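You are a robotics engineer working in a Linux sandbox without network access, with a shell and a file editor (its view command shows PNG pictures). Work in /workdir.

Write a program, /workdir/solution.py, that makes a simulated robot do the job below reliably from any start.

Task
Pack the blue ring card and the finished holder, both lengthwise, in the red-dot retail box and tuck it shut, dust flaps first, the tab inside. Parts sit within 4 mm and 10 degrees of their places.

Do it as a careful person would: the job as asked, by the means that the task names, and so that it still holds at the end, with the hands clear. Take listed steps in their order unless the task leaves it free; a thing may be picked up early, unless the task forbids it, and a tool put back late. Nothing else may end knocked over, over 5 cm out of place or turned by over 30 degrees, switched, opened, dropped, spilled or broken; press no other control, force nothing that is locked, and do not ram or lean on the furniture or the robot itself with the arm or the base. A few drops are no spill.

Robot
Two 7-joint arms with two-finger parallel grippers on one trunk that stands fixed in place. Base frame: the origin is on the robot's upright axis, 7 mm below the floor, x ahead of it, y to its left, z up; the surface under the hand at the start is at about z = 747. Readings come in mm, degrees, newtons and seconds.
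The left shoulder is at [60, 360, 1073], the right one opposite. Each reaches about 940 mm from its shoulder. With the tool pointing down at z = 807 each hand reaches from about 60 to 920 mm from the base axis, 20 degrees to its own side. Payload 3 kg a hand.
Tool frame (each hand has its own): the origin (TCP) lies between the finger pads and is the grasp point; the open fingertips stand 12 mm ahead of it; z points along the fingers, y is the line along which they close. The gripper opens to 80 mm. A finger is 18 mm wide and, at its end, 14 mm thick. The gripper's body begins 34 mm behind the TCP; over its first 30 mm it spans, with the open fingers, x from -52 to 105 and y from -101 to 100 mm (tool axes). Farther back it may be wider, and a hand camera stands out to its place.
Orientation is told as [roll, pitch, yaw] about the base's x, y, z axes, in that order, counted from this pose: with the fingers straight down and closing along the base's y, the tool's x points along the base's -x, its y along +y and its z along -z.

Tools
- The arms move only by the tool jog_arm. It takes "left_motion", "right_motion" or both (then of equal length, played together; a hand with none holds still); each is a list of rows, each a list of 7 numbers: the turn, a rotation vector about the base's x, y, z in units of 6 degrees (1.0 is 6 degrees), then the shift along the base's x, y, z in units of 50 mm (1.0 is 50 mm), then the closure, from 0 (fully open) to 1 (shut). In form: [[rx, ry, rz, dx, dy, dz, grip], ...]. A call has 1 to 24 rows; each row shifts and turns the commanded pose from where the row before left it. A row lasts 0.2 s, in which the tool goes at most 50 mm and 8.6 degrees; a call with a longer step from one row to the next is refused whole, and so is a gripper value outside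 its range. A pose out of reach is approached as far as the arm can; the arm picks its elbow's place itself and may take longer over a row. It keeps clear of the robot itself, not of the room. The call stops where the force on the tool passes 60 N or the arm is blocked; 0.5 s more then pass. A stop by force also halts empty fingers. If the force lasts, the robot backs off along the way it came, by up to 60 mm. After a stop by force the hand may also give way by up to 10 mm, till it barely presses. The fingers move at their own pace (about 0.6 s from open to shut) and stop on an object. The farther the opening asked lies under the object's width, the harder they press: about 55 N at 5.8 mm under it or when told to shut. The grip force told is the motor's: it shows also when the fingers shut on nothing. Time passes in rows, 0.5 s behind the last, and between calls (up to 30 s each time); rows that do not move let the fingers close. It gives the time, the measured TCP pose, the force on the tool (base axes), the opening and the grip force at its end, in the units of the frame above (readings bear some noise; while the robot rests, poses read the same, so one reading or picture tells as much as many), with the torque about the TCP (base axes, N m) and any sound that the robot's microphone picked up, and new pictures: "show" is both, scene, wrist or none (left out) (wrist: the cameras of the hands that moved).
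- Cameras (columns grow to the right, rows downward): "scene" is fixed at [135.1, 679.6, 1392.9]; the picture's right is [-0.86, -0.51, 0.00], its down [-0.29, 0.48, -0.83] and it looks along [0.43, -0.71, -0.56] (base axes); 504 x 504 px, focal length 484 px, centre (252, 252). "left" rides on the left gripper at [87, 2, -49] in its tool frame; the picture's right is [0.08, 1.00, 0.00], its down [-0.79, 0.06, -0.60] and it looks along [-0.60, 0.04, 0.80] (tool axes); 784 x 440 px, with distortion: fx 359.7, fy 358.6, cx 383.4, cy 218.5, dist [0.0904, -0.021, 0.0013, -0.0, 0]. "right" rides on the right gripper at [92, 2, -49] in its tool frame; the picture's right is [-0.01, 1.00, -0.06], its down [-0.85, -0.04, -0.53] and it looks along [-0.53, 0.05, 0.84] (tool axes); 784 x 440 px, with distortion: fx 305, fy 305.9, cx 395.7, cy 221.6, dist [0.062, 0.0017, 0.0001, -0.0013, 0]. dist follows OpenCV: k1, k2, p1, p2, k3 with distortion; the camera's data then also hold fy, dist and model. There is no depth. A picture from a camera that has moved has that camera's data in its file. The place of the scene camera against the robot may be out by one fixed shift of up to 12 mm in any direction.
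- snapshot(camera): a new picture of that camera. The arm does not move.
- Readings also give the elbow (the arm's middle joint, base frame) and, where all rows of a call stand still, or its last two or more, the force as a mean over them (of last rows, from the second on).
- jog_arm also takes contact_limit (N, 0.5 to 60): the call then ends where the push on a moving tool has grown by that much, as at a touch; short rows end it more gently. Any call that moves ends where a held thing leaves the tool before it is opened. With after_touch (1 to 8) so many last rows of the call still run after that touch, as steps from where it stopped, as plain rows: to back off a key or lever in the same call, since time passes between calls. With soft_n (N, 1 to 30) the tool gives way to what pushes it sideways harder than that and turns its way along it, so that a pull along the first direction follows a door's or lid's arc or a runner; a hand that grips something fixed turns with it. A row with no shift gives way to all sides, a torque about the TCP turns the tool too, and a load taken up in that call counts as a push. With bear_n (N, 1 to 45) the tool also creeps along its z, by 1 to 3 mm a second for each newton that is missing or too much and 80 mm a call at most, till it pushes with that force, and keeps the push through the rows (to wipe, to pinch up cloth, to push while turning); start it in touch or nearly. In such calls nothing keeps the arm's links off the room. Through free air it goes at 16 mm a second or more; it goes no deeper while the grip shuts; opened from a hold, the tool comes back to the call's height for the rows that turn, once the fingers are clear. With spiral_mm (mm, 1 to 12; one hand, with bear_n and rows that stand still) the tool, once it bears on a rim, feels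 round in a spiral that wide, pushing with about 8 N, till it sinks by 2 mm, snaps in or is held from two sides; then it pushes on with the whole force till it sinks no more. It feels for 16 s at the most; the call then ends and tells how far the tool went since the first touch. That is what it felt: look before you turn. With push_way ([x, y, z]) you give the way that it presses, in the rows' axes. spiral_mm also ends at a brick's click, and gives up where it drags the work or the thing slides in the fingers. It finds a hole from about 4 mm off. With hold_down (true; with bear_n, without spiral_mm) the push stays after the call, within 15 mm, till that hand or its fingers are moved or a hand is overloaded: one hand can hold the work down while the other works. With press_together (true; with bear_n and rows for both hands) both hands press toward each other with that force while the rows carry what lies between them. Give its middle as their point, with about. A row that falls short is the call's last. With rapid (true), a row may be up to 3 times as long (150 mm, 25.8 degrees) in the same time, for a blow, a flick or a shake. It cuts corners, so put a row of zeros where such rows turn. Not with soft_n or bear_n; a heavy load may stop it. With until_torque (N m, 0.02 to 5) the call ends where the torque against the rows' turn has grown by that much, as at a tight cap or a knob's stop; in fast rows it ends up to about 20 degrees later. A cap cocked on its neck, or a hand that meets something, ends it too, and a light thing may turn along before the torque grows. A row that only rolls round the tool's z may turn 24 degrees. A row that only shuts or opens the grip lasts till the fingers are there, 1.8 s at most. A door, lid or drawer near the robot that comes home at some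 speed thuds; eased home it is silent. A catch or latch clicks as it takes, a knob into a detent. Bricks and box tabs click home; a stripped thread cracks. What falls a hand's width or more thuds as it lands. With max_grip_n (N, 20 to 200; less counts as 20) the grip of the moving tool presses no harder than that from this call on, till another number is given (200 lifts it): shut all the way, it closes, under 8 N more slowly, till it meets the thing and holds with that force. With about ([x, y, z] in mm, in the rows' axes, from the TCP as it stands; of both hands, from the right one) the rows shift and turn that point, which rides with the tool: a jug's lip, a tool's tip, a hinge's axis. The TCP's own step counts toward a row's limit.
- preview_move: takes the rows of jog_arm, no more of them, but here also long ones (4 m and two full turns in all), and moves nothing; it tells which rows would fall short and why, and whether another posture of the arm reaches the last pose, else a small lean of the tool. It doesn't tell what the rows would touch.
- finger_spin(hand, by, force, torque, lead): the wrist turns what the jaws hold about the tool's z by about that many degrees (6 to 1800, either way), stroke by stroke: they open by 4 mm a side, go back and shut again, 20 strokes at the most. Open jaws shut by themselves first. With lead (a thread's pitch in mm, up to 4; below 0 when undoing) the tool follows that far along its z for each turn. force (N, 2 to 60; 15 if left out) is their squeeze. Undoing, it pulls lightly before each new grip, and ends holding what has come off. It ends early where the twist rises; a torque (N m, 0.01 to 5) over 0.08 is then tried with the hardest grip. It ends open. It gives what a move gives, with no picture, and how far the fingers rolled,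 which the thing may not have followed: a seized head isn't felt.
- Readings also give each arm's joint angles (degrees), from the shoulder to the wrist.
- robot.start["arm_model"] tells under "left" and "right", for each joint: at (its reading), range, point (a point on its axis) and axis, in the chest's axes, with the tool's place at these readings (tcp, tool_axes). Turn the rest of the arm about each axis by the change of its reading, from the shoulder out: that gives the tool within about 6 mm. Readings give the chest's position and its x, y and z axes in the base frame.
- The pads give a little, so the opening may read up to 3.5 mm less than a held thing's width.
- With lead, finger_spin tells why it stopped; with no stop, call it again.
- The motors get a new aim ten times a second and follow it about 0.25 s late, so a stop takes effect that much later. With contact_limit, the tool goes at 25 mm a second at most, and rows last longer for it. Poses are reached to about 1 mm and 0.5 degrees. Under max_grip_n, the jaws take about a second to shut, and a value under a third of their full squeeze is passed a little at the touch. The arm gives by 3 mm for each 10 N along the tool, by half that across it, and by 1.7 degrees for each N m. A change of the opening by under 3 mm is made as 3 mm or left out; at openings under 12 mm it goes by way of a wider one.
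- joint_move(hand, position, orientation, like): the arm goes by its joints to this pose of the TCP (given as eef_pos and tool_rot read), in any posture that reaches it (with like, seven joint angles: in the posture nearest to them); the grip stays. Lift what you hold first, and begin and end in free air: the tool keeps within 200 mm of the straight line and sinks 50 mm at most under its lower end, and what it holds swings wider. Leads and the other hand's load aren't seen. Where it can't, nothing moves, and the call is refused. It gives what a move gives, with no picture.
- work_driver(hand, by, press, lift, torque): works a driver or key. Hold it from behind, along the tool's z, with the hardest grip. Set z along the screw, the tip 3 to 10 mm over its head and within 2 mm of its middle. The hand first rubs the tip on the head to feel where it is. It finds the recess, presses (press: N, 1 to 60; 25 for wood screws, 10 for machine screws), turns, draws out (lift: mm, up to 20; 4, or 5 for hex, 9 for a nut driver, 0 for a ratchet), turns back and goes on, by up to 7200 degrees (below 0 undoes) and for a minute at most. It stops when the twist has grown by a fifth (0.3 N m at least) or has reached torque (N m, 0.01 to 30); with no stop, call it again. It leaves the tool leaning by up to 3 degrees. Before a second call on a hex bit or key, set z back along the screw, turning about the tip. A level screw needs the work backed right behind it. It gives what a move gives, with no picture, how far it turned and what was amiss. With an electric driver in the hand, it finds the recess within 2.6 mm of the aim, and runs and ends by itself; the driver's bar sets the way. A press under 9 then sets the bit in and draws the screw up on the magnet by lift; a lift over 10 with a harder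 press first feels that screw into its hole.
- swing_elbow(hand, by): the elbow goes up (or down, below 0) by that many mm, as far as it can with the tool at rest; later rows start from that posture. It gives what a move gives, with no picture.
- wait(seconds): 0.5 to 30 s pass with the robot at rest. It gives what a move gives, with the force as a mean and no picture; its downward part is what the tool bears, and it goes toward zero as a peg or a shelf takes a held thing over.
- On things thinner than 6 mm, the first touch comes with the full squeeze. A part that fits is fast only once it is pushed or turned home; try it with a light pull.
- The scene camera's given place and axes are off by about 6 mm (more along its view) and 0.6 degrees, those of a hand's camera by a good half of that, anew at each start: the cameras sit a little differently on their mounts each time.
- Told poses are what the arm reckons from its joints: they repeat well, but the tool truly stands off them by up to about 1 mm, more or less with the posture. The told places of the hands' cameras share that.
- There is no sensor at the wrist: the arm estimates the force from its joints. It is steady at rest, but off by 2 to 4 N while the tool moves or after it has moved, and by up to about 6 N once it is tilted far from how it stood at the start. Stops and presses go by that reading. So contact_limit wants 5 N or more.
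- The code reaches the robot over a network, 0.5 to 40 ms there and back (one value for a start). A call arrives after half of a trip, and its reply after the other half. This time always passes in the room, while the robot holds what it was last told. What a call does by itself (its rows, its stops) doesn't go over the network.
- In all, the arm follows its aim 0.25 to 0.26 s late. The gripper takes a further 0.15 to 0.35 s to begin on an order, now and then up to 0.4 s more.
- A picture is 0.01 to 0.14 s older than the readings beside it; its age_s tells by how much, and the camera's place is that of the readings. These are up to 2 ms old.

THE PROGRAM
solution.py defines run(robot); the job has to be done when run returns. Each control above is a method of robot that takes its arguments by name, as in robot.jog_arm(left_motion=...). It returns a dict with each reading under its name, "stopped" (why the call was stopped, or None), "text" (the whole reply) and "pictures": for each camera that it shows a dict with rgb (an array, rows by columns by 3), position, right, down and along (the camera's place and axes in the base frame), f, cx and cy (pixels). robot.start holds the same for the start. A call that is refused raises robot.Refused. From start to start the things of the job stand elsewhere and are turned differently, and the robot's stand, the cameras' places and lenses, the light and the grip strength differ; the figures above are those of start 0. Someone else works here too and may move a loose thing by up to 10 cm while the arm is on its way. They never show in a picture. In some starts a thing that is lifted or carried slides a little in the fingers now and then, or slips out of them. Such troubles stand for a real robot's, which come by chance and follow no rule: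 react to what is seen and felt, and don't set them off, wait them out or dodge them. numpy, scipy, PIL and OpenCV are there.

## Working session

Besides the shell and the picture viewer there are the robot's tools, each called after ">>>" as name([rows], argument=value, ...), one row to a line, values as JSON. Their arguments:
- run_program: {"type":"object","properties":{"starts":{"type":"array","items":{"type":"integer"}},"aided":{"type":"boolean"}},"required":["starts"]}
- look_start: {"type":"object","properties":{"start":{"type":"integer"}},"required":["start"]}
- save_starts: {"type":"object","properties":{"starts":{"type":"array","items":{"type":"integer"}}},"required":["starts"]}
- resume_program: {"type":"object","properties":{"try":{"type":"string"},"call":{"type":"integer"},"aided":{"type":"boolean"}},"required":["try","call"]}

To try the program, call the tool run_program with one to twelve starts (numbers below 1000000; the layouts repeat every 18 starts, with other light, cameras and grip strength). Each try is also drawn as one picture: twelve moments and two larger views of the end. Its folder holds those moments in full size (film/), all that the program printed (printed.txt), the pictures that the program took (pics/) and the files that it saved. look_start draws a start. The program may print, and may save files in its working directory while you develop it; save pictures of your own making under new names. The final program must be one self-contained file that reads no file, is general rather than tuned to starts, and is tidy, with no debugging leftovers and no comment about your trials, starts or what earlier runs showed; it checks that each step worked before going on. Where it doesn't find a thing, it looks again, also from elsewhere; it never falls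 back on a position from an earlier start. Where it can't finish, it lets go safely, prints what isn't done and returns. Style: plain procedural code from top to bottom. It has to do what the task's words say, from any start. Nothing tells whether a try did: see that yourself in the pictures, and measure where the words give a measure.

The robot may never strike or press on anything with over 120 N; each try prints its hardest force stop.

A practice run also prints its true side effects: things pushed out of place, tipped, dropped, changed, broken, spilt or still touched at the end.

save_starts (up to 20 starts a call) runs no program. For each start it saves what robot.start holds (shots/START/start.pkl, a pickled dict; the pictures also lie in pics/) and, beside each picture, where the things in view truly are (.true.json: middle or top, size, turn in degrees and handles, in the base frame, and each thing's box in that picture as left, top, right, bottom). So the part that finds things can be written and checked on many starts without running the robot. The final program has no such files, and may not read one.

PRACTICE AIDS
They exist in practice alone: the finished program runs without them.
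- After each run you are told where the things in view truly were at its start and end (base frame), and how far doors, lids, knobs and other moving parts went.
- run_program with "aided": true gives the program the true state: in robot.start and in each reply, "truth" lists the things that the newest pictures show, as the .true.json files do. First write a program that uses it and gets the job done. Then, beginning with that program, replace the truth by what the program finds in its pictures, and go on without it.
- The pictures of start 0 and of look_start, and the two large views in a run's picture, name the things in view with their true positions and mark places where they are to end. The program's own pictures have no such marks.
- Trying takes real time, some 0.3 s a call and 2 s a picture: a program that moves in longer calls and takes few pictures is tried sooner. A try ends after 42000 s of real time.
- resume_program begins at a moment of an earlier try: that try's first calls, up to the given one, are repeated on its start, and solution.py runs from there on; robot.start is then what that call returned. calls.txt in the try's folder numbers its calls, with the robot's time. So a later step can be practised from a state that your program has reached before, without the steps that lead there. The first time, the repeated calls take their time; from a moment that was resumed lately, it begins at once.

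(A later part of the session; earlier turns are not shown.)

```bash
cd /workdir && wc -l src/*.py && cat src/f_job.py
```

```text
   83 src/a_head.py
   83 src/b_models.py
  158 src/c_fit.py
   96 src/d_move.py
  173 src/e_find.py
  311 src/f_job.py
  904 total
# --------------------------------------------------------- filling the box

def bend_lid_back(rig, box):
    """Crease the lid backwards, so that it leaves room for the fingers."""
    for deeper in range(4):
        box, views = measure_box(rig, "right", box)
        _, angle, support = tilt_about_hinge(views, TAB_INSIDE, subframe(box, *HINGE), 110, 170, (0, 0, 2.5))
        if support > 0.75 and angle > 118:
            return box, views
        path = [tool_pose(box, x, 0, z, 90) for x, z in
                ((-6, 60), (-6, 26), (8, 24), (24, 21), (32, 17), (32, 13 - deeper), (20, 25), (0, 45))]
        move(rig, "right", raised(path[0], 15), path[0], gap=1, rest=4)
        move(rig, "right", *path[1:6], step=6, rest=4)
        move(rig, "right", *path[6:], step=6)
    raise Trouble("the lid does not stay open")


def clearance(pose, box):
    """The distance between the hand's body or camera and the open box."""
    grid = np.mgrid[-13:38:10, -83:84:8.3, -60:31:10].reshape(3, -1).T
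    points = within(pose, box.origin + grid @ box.axes.T)
    blocks = (((-33, -103, -140), (33, 103, -32)), ((-55, -35, -140), (115, 35, -28)))
    return min(np.linalg.norm(points - np.clip(points, *block), axis=1).min() for block in blocks)


def choose_grip(part, found, box):
    """The first grip that suits the wrist and keeps the hand off the box."""
    side, grips = SIDE[part.hand], []
    for y, z in part.grips:
        spot = Frame(subframe(found, 0, y, z).origin, turn(Z, heading(found)), 1.0)
        grips += [tool_pose(spot, 0, 0, 0, yaw) for yaw in (-90 * side, 90 * side)
                  if abs((heading(found) + yaw + 50 * side + 180) % 360 - 180) < 145]
    return max(grips, key=lambda grip: min(clearance(grip, box), 8))


def pick(rig, part, box):
    """Take a part by its top edge.  Gives the grip, and the part in the tool frame."""
    hand = part.hand
    for _ in range(4):
        found = find_part(rig, part, box)
        if part is RING_CARD and abs(heading(found)) > 90:
            found = subframe(found, 0, 0, 0, turn(Z, 180))
        grip = choose_grip(part, found, box)
        travel(rig, hand, raised(grip, 35), box.origin[2] + 65)
        views = look(rig, hand, [raised(grip, 35)], gap=30)
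        again, support = fit(views, part.crest, found, shift=(5, 0, 0), tilt=(0, 0, 3), blurs=(2, 1))
        if support < 0.45:
            continue
        grip = carried(again, relative(found, grip))
        settle(rig, hand, grip, step=10, contact_limit=10)
        move(rig, hand, gap=0, rest=1, max_grip_n=45)
        if holding(rig, hand):
            return grip, relative(grip, again)
        move(rig, hand, gap=30, rest=4)
    raise Trouble(f"the {part.name} could not be gripped")


def measure_held(rig, part, held, box):
    """See with the other hand how the part hangs over the box, in the tool frame."""
    lift_elbow(rig, part.hand)
    for bearing, z, pitch in ((35, 160, -21), (50, 160, -21), (33, 100, -28)):
        post = tool_pose(subframe(box, 0, 0, 0, turn(Z, bearing * SIDE[part.hand])), -198, 0, z, 0, pitch)
        view, = look(rig, OTHER[part.hand], [post], gap=80)
        seen, box_support = fit([view], BOX_FRONT, box, shift=(0, 6, 6))
        hand = tool(rig.reply, part.hand)
        found, support = fit([carried(box, relative(seen, view))], part.face, carried(hand, held),
                             shift=(0, 16, 20), tilt=(18, 0, 0), seeds=3000)
        if support > 0.6 and box_support > 0.4:
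            return relative(hand, found)
    raise Trouble(f"the {part.name} was not seen hanging over the box")


def pose_over_box(part, held, box, x, height):
    """The tool pose at this height which hangs the part lengthwise over the box's middle."""
    pose = carried(subframe(box, *part.place, 0, turn(X, part.lean)), relative(held, HERE))
    return pose._replace(origin=at(box, x, within(box, pose.origin)[1], height))


def bring_over_box(rig, part, held, box):
    """Hang the part just over the box.  Gives its place in the tool frame, measured anew."""
    pose = pose_over_box(part, held, box, 0.7 * part.place[0], part.hover)
    travel(rig, part.hand, pose, pose.origin[2] + 15, step=30)
    return measure_held(rig, part, held, box)


def drag_card_back(rig, part, held, box, card_x, depth):
    """Draw the top of a card that leans forwards back with the hanging holder's disc.  Gives its new x."""
    disc = subframe(carried(pose_over_box(part, held, box, 0, 0), held), 0, -45, 0)
    touch = (28 + CARD_TOP) * box.scale - within(box, disc.origin)[2]
    start, end = max(card_x - 1, -6.5 * box.scale), 7 * box.scale
    path = [pose_over_box(part, held, box, x, touch + z) for x, z in
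            ((0, 30), (0, 6), (start, 4), (start, -depth), (end, -depth), (end, 4), (0, 6))]
    move(rig, part.hand, *path[:2], step=5, contact_limit=8)
    move(rig, part.hand, *path[2:], step=1.5)
    move(rig, part.hand, raised(path[-1], 45), step=15)
    side = np.sign(path[0].axes[:, 0] @ box.axes[:, 1])
    view, = look(rig, part.hand, [tool_pose(box, 38, 15 * side, part.hover + 10, -65 * side)], gap=0)
    return card_in_box(view, box)


def lower_into_box(rig, part, held, box, card_x):
    """Lower the held part as far as the fingers can follow, in front of a card at card_x, and let it go."""
    hand, x = part.hand, part.place[0] * box.scale
    move(rig, hand, raised(rig.aim[hand], 40), step=15)
    for depth in (1.5, 2, 3):
        if card_x is not None and card_x < 3.5:
            held = bring_over_box(rig, part, held, box)
            card_x = drag_card_back(rig, part, held, box, card_x, depth)
    if card_x is not None:
        x = np.clip(card_x - 7 * box.scale, -3, x)
    for _ in range(3):
        held = bring_over_box(rig, part, held, box)
        move(rig, hand, pose_over_box(part, held, box, 0.7 * x, part.hover - 8), step=8)
        try:
            move(rig, hand, pose_over_box(part, held, box, min(x, 0.7 * x), part.release + 15),
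                 step=5, contact_limit=8)
            settle(rig, hand, pose_over_box(part, held, box, x, part.release), step=5, contact_limit=8)
        except Trouble:
            if not holding(rig, hand):
                raise
            x -= 1.2
            continue
        move(rig, hand, gap=12.5, rest=7)
        move(rig, hand, raised(rig.aim[hand], 45), step=15)
        return
    raise Trouble(f"the {part.name} does not go into the box")


def pack(rig, part, box, views):
    """Put a part into the box, which its hand has just measured in these views."""
    for _ in range(3):
        card_x = None if part is RING_CARD else card_in_box(views[1], box)
        grip, held = pick(rig, part, box)
        try:
            lower_into_box(rig, part, held, box, card_x)
            went_in = True
        except Trouble as trouble:
            print(f"Looking again: {trouble}.")
            went_in = False
            if holding(rig, part.hand):
                travel(rig, part.hand, raised(grip, 30), box.origin[2] + part.hover + 15, step=25)
                with suppress(Trouble):
                    move(rig, part.hand, grip, step=5, contact_limit=8)
            move(rig, part.hand, gap=14, rest=5)
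        park(rig, OTHER[part.hand], box)
        box, views = measure_box(rig, part.hand, box)
        if is_packed(rig, part, box, views[1]):
            return box
        if went_in and (card_in_box(views[1], box) or 0) < 0:
            print("Not as it should be: the ring card has tipped forwards over the holder.")
            return box
    raise Trouble(f"the {part.name} is not in the box")


# -------------------------------------------------------- shutting the box

def fold_flap(rig, box, end):
    """Sweep the dust flap at one end inwards and crease it."""
    hinge = subframe(box, 0, 82 * end, 0, turn(Z, 90 * end))
    for deeper in range(3):
        path = [tool_pose(box, -1.5, end * (82.5 * box.scale + y), z + TIP, 0) for y, z in
                ((23, 45), (23, 8), (-3, 8), (-9, 3), (-19, 2), (-19, -1 - deeper))]
        travel(rig, "left", path[0], path[0].origin[2])
        move(rig, "left", gap=1, rest=1)
        move(rig, "left", path[1], step=20)
        move(rig, "left", *path[2:], step=6, rest=4)
        move(rig, "left", raised(path[-1], 50), step=15)
        views = look(rig, "left", [tool_pose(box, 45, 85 * end, 70, 0)])
        model = mirrored(FLAP, Y) if end > 0 else FLAP
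        _, angle, support = tilt_about_hinge(views, model, hinge, 0, 80, (0, 2, 0))
        if support > 0.5 and angle < 65:
            return
    raise Trouble("a dust flap does not stay folded")


def leant_back(box):
    return subframe(subframe(box, 12.5, 0, -125, turn(Y, BOX_LEAN)), -12.5, 0, 125)


def steady_box(rig, box):
    """Put the right fingers loosely round the box's end and lean it back, so that nothing in it tips.

    Gives the way back.
    """
    end = -82.5 * box.scale
    path = [tool_pose(box, 0, end + y, z, 90, -60) for y, z in ((-60, 60), (-35, -5), (1, -24))]
    travel(rig, "right", path[0], box.origin[2] + 100, gap=45)
    move(rig, "right", path[1])
    settle(rig, "right", path[2], step=10)
    move(rig, "right", gap=25 * box.scale + 1.5, rest=4)
    move(rig, "right", carried(leant_back(box), relative(box, path[2])), step=0.4)
    return path[::-1]


def release_box(rig, way_back):
    move(rig, "right", way_back[0], step=0.2)
    move(rig, "right", gap=45, rest=5)
    move(rig, "right", *way_back[1:], step=15)


def pad_edge(box, x, z):
    """The left tool pose that puts the front finger's inner tip edge here."""
    return tool_pose(box, x + TUCK_GAP / 2, 0, z + TIP, -90)


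def stand_lid_up(rig, box, tip):
    """Bring the lid upright with the insides of the fingers.  Gives the tab's new tip."""
    for further in range(5):
        if tip is None or tip[0] > 20:
            path = ((-8, 50), (-8, 18), (7.5 - 1.5 * further - TUCK_GAP, 18), (-33, 18), (-33, 50))
        elif tip[0] < 3:
            path = ((-20, 50), (-20, 18), (13 + 4 * further, 18), (-8, 18), (-8, 50))
        else:
            return tip
        path = [pad_edge(box, x, z) for x, z in path]
        travel(rig, "left", path[0], path[0].origin[2], gap=TUCK_GAP)
        move(rig, "left", *path[1:], step=4)
        tip = find_tab(rig, box)
    raise Trouble("the lid does not stand upright")


def tuck_path(scale):
    """Where the pad's edge goes to curl the tab under the lid and lead it behind the front wall."""
    path = []
    for lid, tab in np.radians([(85, 85), (78, 102), (68, 113), (55, 116), (43, 117),
                                (32, 117), (25, 114), (19, 109)]):
        x = HINGE[0] - 22.4 * np.cos(lid) - 7 * np.cos(lid - tab)
        z = HINGE[2] + 22.4 * np.sin(lid) + 7 * np.sin(lid - tab)
        path.append((scale * x + BOX_GIVE, scale * z))
    return path


def tuck_tab(rig, box, tip, lead):
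    x, _, z = stand_lid_up(rig, box, tip)
    move(rig, "left", pad_edge(box, x + 5.3, z + 18))
    settle(rig, "left", pad_edge(box, x + 5.3, z + 4), step=8)
    path = [pad_edge(box, x + 5.3, z - 1)] + [pad_edge(box, u + lead, v) for u, v in tuck_path(box.scale)]
    move(rig, "left", *path, step=1.5, rest=2)
    move(rig, "left", pad_edge(box, -15, 3), step=0.8)
    move(rig, "left", pad_edge(box, -22, 12), pad_edge(box, -22, 45), step=6)


def press_lid(rig, box, depth):
    move(rig, "left", pad_edge(box, 2, 45), pad_edge(box, 2, 16), step=20)
    move(rig, "left", pad_edge(box, 2, 11), pad_edge(box, 0, 5), pad_edge(box, -0.5, -depth), step=1, rest=2)
    move(rig, "left", pad_edge(box, -0.5, 4), step=1)
    move(rig, "left", pad_edge(box, 2, 45), step=8)


def shut_lid(rig, box):
    """Tuck the tab and, once it is seen to be inside, press the lid home."""
    tip = None
    for lead in (0, -1, 1.5, -2, 3):
        tuck_tab(rig, box, tip, lead)
        angle = lid_angle(rig, box)
        for depth in (0, 1.5, 3):
            if angle is None:
                break
            press_lid(rig, box, depth)
            angle = lid_angle(rig, box)
            if angle is not None and angle < 5:
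                return
        tip = find_tab(rig, box)
    raise Trouble("the lid does not stay shut with its tab inside")


def let_go(rig):
    """Open each hand a little and draw it back along its fingers."""
    for hand in SIDE:
        try:
            pose = rig.aim[hand] = tool(rig.reply, hand)
            move(rig, hand, gap=min(rig.reply[hand + "_finger_gap"] + 14, 80), rest=5)
            back = pose._replace(origin=at(pose, 0, 0, -50))
            move(rig, hand, back, raised(back, 60), step=15)
        except (Trouble, rig.robot.Refused) as trouble:
            print(f"The {hand} hand could not draw back: {trouble}")


def run(robot):
    rig = SimpleNamespace(robot=robot, reply=robot.start, mount={})
    rig.aim = {hand: tool(rig.reply, hand) for hand in SIDE}
    rig.gap = {hand: min(robot.start[hand + "_finger_gap"], 80) for hand in SIDE}
    to_do = ["pack the ring card", "pack the holder", "fold the dust flaps", "tuck the box shut"]
    try:
        for hand in SIDE:
            park(rig, OTHER[hand], BENCH)
            calibrate(rig, hand)
        box = find_box(rig)
        park(rig, "left", box)
        box, views = bend_lid_back(rig, box)
        box = pack(rig, RING_CARD, box, views)
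        to_do.pop(0)

        park(rig, "right", box)
        box, views = measure_box(rig, "left", box)
        box = pack(rig, HOLDER, box, views)
        to_do.pop(0)

        for end in (1, -1):
            fold_flap(rig, box, end)
        to_do.pop(0)

        park(rig, "left", box)
        way_back = steady_box(rig, measure_box(rig, "right", box)[0])
        box, _ = measure_box(rig, "left", leant_back(box))
        shut_lid(rig, box)
        release_box(rig, way_back)
        print("The card and the holder are packed, and the box is tucked shut.")
    except (Trouble, robot.Refused) as trouble:
        print(f"Stopped: {trouble}. Not done: {', '.join(to_do)}.")
    let_go(rig)
```

```bash
cd /workdir && cat src/a_head.py src/d_move.py src/e_find.py; cat dev/ed.py dev/build.sh
```

```text
"""Pack the ring card and the holder into the red-dot retail box and tuck it shut.

Box frame: origin in the middle of the rim, x towards the lid's hinge, y along
the box to the left, z up.  Sizes are nominal millimetres; every frame carries
the scale that the cameras measured.
"""
from collections import namedtuple
from contextlib import suppress
from itertools import combinations
from types import SimpleNamespace

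import cv2
import numpy as np
from scipy.spatial.transform import Rotation

Frame = namedtuple("Frame", "origin axes scale")
View = namedtuple("View", "origin axes lens dist rgb levels")
Part = namedtuple("Part", "name hand colour top rise model crest face grips hover place lean release")

X, Y, Z = np.eye(3)
HERE = Frame(np.zeros(3), np.eye(3), 1.0)
BENCH = Frame(np.array([530.0, 0.0, 880.0]), np.eye(3), 1.0)  # where the search begins
SIDE = {"left": 1, "right": -1}
OTHER = {"left": "right", "right": "left"}
TOOL_DOWN = np.diag([-1.0, 1.0, -1.0])
BRIGHT, DARK, ANY = np.ones(3) / 3, -np.ones(3) / 3, np.zeros(3)
RED, GREEN, BLUE = np.array([[1.0, -1.0, 0.0], [-1.0, 0.7, 0.0], [-1.0, -0.4, 1.0]])
DOT_PLACE = np.array([-12.5, -67.3, -13.5])
HINGE = (11.8, 0, 0.5)
CARD_TOP = -22.5  # the packed card's top edge against the rim
TIP = 12.0  # how far the fingertips stand ahead of the TCP
TUCK_GAP = 56
BOX_LEAN = 2.6  # degrees by which the box is leant back while it is shut
BOX_GIVE = 4.3  # how far the rim, the pad and the arms give while the tab is bent


class Trouble(Exception):
    """A step could not be done."""


class OutOfReach(Trouble):
    """An arm stopped short of a pose."""


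# ---------------------------------------------------------------- geometry

def turn(axis, degrees):
    return Rotation.from_rotvec(np.multiply(axis, degrees), degrees=True).as_matrix()


def at(frame, x, y, z):
    """The base point that lies at these true millimetres in a frame."""
    return frame.origin + frame.axes @ [x, y, z]


def within(frame, point):
    return (point - frame.origin) @ frame.axes


def subframe(frame, x, y, z, axes=np.eye(3)):
    """A frame at these nominal millimetres in another one."""
    origin = frame.origin + frame.scale * frame.axes @ [x, y, z]
    return Frame(origin, frame.axes @ axes, frame.scale)


def relative(frame, inner):
    """Express inner (a frame or a view) in a frame's axes."""
    return inner._replace(origin=within(frame, inner.origin), axes=frame.axes.T @ inner.axes)


def carried(frame, inner):
    """The opposite of relative."""
    return inner._replace(origin=at(frame, *inner.origin), axes=frame.axes @ inner.axes)


def tool_pose(frame, x, y, z, yaw, pitch=0):
    return carried(frame, Frame(np.array([x, y, z]), turn(Z, yaw) @ turn(Y, pitch) @ TOOL_DOWN, 1.0))


def heading(frame):
    return np.degrees(np.arctan2(frame.axes[1, 0], frame.axes[0, 0]))


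# ------------------------------------------------------------------ motion

def tool(reply, hand):
    turned = Rotation.from_euler("xyz", reply[hand + "_tool_rot"], degrees=True).as_matrix()
    return Frame(np.array(reply[hand + "_eef_pos"], float), turned @ TOOL_DOWN, 1.0)


def move(rig, hand, *poses, step=40, gap=None, rest=0, **options):
    """Go through poses by at most step mm a row, then stand still for rest rows."""
    if gap is not None:
        rig.gap[hand] = gap
    rows = []
    for pose in poses:
        spin = Rotation.from_matrix(pose.axes @ rig.aim[hand].axes.T).as_rotvec(degrees=True)
        shift = pose.origin - rig.aim[hand].origin
        count = 1 + int(max(np.linalg.norm(shift) / step, np.linalg.norm(spin) / 8))
        rows += [[*(spin / 6 / count), *(shift / 50 / count)]] * count
        rig.aim[hand] = pose
    rows = [[float(v) for v in (*row, 1 - rig.gap[hand] / 80)] for row in rows + [[0] * 6] * rest]
    for first in range(0, len(rows), 24):
        rig.reply = rig.robot.jog_arm(**{hand + "_motion": rows[first:first + 24]}, **options)
        if rig.reply["stopped"]:
            rig.aim[hand] = tool(rig.reply, hand)
            raise Trouble(rig.reply["stopped"])
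        if "out of reach" in rig.reply["text"]:
            rig.aim[hand] = tool(rig.reply, hand)
            raise OutOfReach(f"the {hand} hand can't reach its place")


def settle(rig, hand, pose, **options):
    """Go to a pose and take out what the arm is off by."""
    move(rig, hand, pose, rest=1, **options)
    rig.aim[hand] = tool(rig.reply, hand)
    move(rig, hand, pose, rest=1)


def raised(pose, height):
    return pose._replace(origin=pose.origin + height * Z)


def travel(rig, hand, pose, height, **options):
    """Go to a pose by way of a base height, turning the wrist the way that it can."""
    start, middle = rig.aim[hand], 180 - 50 * SIDE[hand]
    a, b = ((heading(p) - middle + 180) % 360 for p in (start, pose))
    up, over = (raised(p, max(height - p.origin[2], 0)) for p in (start, pose))
    upright = min(turn(Z, (b - a) / 2) @ start.axes, turn(Z, (a - b) / 2) @ pose.axes,
                  key=lambda axes: axes[2, 2])
    move(rig, hand, up, Frame((up.origin + over.origin) / 2, upright, 1.0), over, pose, **options)


def lift_elbow(rig, hand):
    """Swing an elbow that has sunk towards the other arm out of its way."""
    if SIDE[hand] * rig.reply[hand + "_elbow"][1] < 150:
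        rig.reply = rig.robot.swing_elbow(hand=hand, by=250)


def park(rig, hand, box):
    lift_elbow(rig, OTHER[hand])
    travel(rig, hand, tool_pose(box, -70, 340 * SIDE[hand], 170, -50 * SIDE[hand]), box.origin[2] + 80)


def holding(rig, hand):
    return 1.5 < rig.reply[hand + "_finger_gap"] < 8 and rig.gap[hand] == 0


def photograph(rig, hand, poses, gap=56):
    """Take a picture as near to each pose as the arm gets.  Gives (picture, tool pose, finger gap)."""
    shots = []
    for pose in poses:
        with suppress(OutOfReach):
            travel(rig, hand, pose, pose.origin[2])
        move(rig, hand, gap=gap, rest=1 if gap == rig.gap[hand] else 6)
        picture = rig.robot.snapshot(camera=hand)["pictures"][hand]
        shots.append((picture, tool(rig.reply, hand), rig.reply[hand + "_finger_gap"]))
    return shots


def look(rig, hand, poses, gap=56):
    """Views from the camera's true place, without the hand's own fingers."""
    views = []
    for picture, pose, opening in photograph(rig, hand, poses, gap):
        views.append(carried(pose, carried(rig.mount[hand], relative(pose, make_view(picture)))))
        blank_fingers(views[-1], pose, opening)
    return views


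def survey_poses(hand, middle):
    return [tool_pose(middle, x, y * SIDE[hand], 225, 0, 10)
            for x, y in ((-170, 110), (-90, 190), (-170, 280))]


def look_across(rig, hand, box, places, height=75):
    """Look along the box from over these x."""
    return look(rig, hand, [tool_pose(box, x, 12 * SIDE[hand], height, -90 * SIDE[hand]) for x in places])


# ---------------------------------------------------------- finding things

def landmarks(shots):
    """Sight lines in the tool frame to spots that several pictures share; zero where one is unseen."""
    sift = cv2.SIFT_create(1500, contrastThreshold=0.015, enable_precise_upscale=True)
    features = [sift.detectAndCompute(picture["rgb"], None) for picture, _, _ in shots]
    rays = np.zeros((len(shots), len(features[0][0]), 3))
    for seen, (spots, looks), (picture, pose, _) in zip(rays, features, shots):
        if min(len(seen), len(spots)) < 2:
            continue
        view = relative(pose, make_view(picture))
        for best, second in cv2.BFMatcher().knnMatch(features[0][1], looks, k=2):
            if best.distance < 0.75 * second.distance:
                seen[best.queryIdx] = sight_line(view, spots[best.trainIdx].pt)
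    on_fingers = np.linalg.norm(rays[1:] - rays[0], axis=2) < 0.01
    rays[1:][on_fingers] = 0
    return rays[:, rays.any(2).sum(0) > 3]


def solve_mount(shots):
    """The correction to a camera's told place that makes its sight lines meet; None if they don't."""
    rays = landmarks(shots)
    tools = np.array([pose.axes for _, pose, _ in shots])
    eyes = np.array([picture["position"] for picture, _, _ in shots])

    def misses(change, weights):
        origins = (eyes + tools @ change[:3])[:, None]
        lines = rays @ (tools @ turn(change[3:], 1)).transpose(0, 2, 1)
        far, near = np.cross(lines, lines[0]), np.cross(lines, origins[0] - origins)
        nearness = -(weights * far * near).sum((0, 2)) / ((weights * near ** 2).sum((0, 2)) + 1e-9)
        return far + near * np.clip(nearness, 1 / 1000, 1 / 100)[:, None]

    change, seen = np.zeros(6), rays.any(2, keepdims=True)
    weights = 1.0 * seen
    for tolerance in np.geomspace(0.12, 0.003, 20):
        weights = seen / (1 + (misses(change, weights) ** 2).sum(2, keepdims=True) / tolerance ** 2) ** 2
        errors = np.array([(misses(change + nudge, weights) * np.sqrt(weights)).ravel()
                           for nudge in 0.01 * np.eye(7, 6)])
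        change -= 0.01 * np.linalg.lstsq((errors[:6] - errors[6]).T, errors[6], rcond=None)[0]
    if ((weights > 0.25).sum((1, 2)) < 8).sum() > 2 or np.linalg.norm(change) > 25:
        return None
    eye, axes = within(shots[0][1], eyes[0]), turn(change[3:], 1)
    return Frame(eye + change[:3] - axes @ eye, axes, 1.0)


def calibrate(rig, hand):
    """Find how the camera truly sits on the hand, by shifting it and turning it about itself."""
    picture = rig.robot.start["pictures"][hand]
    camera = relative(tool(rig.robot.start, hand), make_view(picture))
    camera = Frame(camera.origin, camera.axes, 1.0)
    steps = [((0, 0, 0), X, 0), ((80, 0, 0), Y, -10), ((-80, 0, 0), Y, 10), ((0, -60, 0), X, 0),
             ((0, 0, -70), X, 0)]
    steps += [((0, 0, 0), axis, way * angle) for axis, angle in ((Y, 33), (Z, 45), (X, 20)) for way in (1, -1)]
    for x, y in ((-45, 30), (10, -10), (-70, 90)):
        eye = carried(tool_pose(BENCH, x, y * SIDE[hand], 160, 0, -4), camera)
        poses = [carried(subframe(eye, *shift, turn(axis, angle)), relative(camera, HERE))
                 for shift, axis, angle in steps]
        rig.mount[hand] = solve_mount(photograph(rig, hand, poses, gap=80))
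        if rig.mount[hand] is not None:
            return
    raise Trouble(f"the {hand} camera could not be calibrated")


def find_box(rig):
    """Search the bench with both hands for a red-dotted box on the green pallet, which gives the scale."""
    for x, y in ((0, 0), (-80, 60), (90, -60), (0, 170), (0, -170)):
        middle = subframe(BENCH, x, y, 0)
        for hand in SIDE:
            park(rig, hand, middle)
        views = [view for hand in SIDE for view in look(rig, hand, survey_poses(hand, middle))]
        for dot in red_points(views):
            box, _ = fit(views, BOX, Frame(dot - 0.97 * DOT_PLACE, np.eye(3), 0.97),
                         shift=(25, 12, 6), tilt=(0, 0, 20), grow=0.1, seeds=3000)
            pallet, support = fit(views, PALLET, subframe(box, -40, 0, -125),
                                  shift=(8, 8, 10), tilt=(0, 0, 3), grow=0.06, seeds=1500)
            if support > 0.55:
                return box._replace(scale=pallet.scale)
    raise Trouble("the red-dot box was not found")


def measure_box(rig, hand, box):
    """The box as this hand sees it from close by, and the views."""
    for _ in range(3):
        views = look_across(rig, hand, box, (-90, 0, 45))
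        found, support = fit(views, BOX, box, shift=(8, 8, 8), tilt=(0, 0, 2.5), seeds=2500)
        if support > 0.45:
            return found, views
        box = find_box(rig)
    raise Trouble("the box could not be measured")


def fit_standing(views, part, guess, reach):
    """Fit a part that stands on its edge, either way round."""
    return max((fit(views, part.model, subframe(guess, 0, 0, 0, turn(Z, way)),
                    shift=(reach, 2 * reach, 4), tilt=(3.5, 0, reach), seeds=2500) for way in (0, 180)),
               key=lambda result: result[1])


def measure_standing(rig, part, guess, box):
    """Look along a standing part from close by; None if it isn't there."""
    side = SIDE[part.hand]
    level = Frame(guess.origin, turn(Z, (heading(guess) + 90 - 30 * side) % 180 - 90 + 30 * side), 1.0)
    height = box.origin[2] + 65 - guess.origin[2]
    views = look(rig, part.hand, [tool_pose(level, x, 10 * side, height, -90 * side) for x in (-70, 0, 70)])
    found, support = fit_standing(views, part, guess, 6)
    return found if support > 0.6 else None


def find_part(rig, part, box):
    """Search from several places for a standing part."""
    for x, y in ((30, 0), (0, 90), (150, 40), (50, -110)):
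        views = look(rig, part.hand, survey_poses(part.hand, subframe(box, x, y * SIDE[part.hand], -70)))
        guesses = [fit_standing(views, part, subframe(line, 0, 0, -part.rise), 12)
                   for line in likely_lines(views, box, part.top, part.colour)]
        for guess, support in sorted(guesses, key=lambda result: -result[1])[:2]:
            found = support > 0.35 and measure_standing(rig, part, guess, box)
            if found:
                return found
    raise Trouble(f"the {part.name} was not found standing")


def card_in_box(view, box):
    """Where the card's blue top edge lies across the box; None if it isn't inside."""
    across = np.arange(-12, 12, 0.5)
    colours = colours_at(view, box, [[(x, y, CARD_TOP) for y in range(-45, 46, 5)] for x in across])
    red, _, blue = np.nansum(colours, 1).T + 1e-6
    red *= np.percentile(blue / red, 15)
    excess = np.convolve(blue - red, np.hanning(15) / 7, "same")
    best = excess.argmax()
    return across[best] * box.scale if excess[best] > 0.24 * red[best] else None


def holder_in_box(view, box):
    """Where the holder lies along the box, by the dark notch at its hinge; None if it isn't seen inside."""
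    x, y = np.mgrid[-10:4.0, 5:52.0]
    shade = colours_at(view, box, np.stack([x, y, np.full_like(x, -78)], -1)) @ BRIGHT
    notch = cv2.morphologyEx(cv2.GaussianBlur(shade, (0, 0), 0.8), cv2.MORPH_BLACKHAT, np.ones((1, 15)))
    notch[np.abs(y - 28.3) > 12] = 0
    return (y.flat[notch.argmax()] - 28.3) * box.scale if notch.max() > 0.33 * shade.mean() else None


def is_packed(rig, part, box, view):
    """Whether the part shows in the box, in this view or from a little to either side."""
    place_in = card_in_box if part is RING_CARD else holder_in_box
    return (place_in(view, box) is not None
            or any(place_in(other, box) is not None for other in look_across(rig, part.hand, box, (-8, 8))))


def tilt_about_hinge(views, model, hinge, first, last, play):
    """The angle of a leaf from shut, searched between first and last."""
    guess = subframe(hinge, 0, 0, 0, turn(Y, (first + last) / 2 - 90))
    leaf, support = fit(views, model, guess, shift=play, tilt=(0, (last - first) / 2, 0),
                        blurs=(1,), seeds=3000)
    x, _, z = leaf.axes[:, 2] @ hinge.axes
    return leaf, np.degrees(np.arctan2(z, -x)), support


def find_tab(rig, box):
    """The tab's tip in the box frame; None unless the lid stands more or less upright."""
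    views = look_across(rig, "left", box, (-70, 0, 45))
    leaf, _, _ = tilt_about_hinge(views, TAB_TIP, subframe(box, *HINGE), 40, 120, (0, 0, 2.5))
    if min(support_of([view], TAB_TIP, leaf) for view in views) < 0.55:
        return None
    return within(box, subframe(leaf, 0, 0, 33.7).origin)


def lid_angle(rig, box):
    """How far a lid with its tab inside stands open; None if the tab is out."""
    views = look_across(rig, "left", box, (-70, 35))
    _, angle, support = tilt_about_hinge(views, LID, subframe(box, *HINGE), -5, 40, (2.5, 0, 2.5))
    return angle if support > 0.6 and angle < 37 else None


def sub(f,a,b):
    f='/workdir/src/'+f+'.py'; s=open(f).read(); assert s.count(a)==1,(f,a,s.count(a)); open(f,'w').write(s.replace(a,b))
def fn(f,name,new):
    """replace a whole function"""
    import re
    f='/workdir/src/'+f+'.py'; s=open(f).read(); m=re.search(r'^def '+name+r'\(.*?(?=^\S|\Z)',s[:],re.S|re.M) 
    i=s.index('def '+name+'('); m=re.search(r'^\S',s[i+4:].split('\n',1)[1],re.M); j=i+4+len(s[i+4:].split('\n',1)[0])+1+m.start() if m else len(s)
    open(f,'w').write(s[:i]+(new.strip('\n')+'\n\n\n' if new else '')+s[j:])
#!/bin/bash
# build.sh [clean]
cd /workdir; cat src/[a-z]_*.py > solution.py; [ "$1" = clean ] || cat dev/wrap.py >> solution.py; python -c "import runpy; runpy.run_path('solution.py')"; wc -l solution.py
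```

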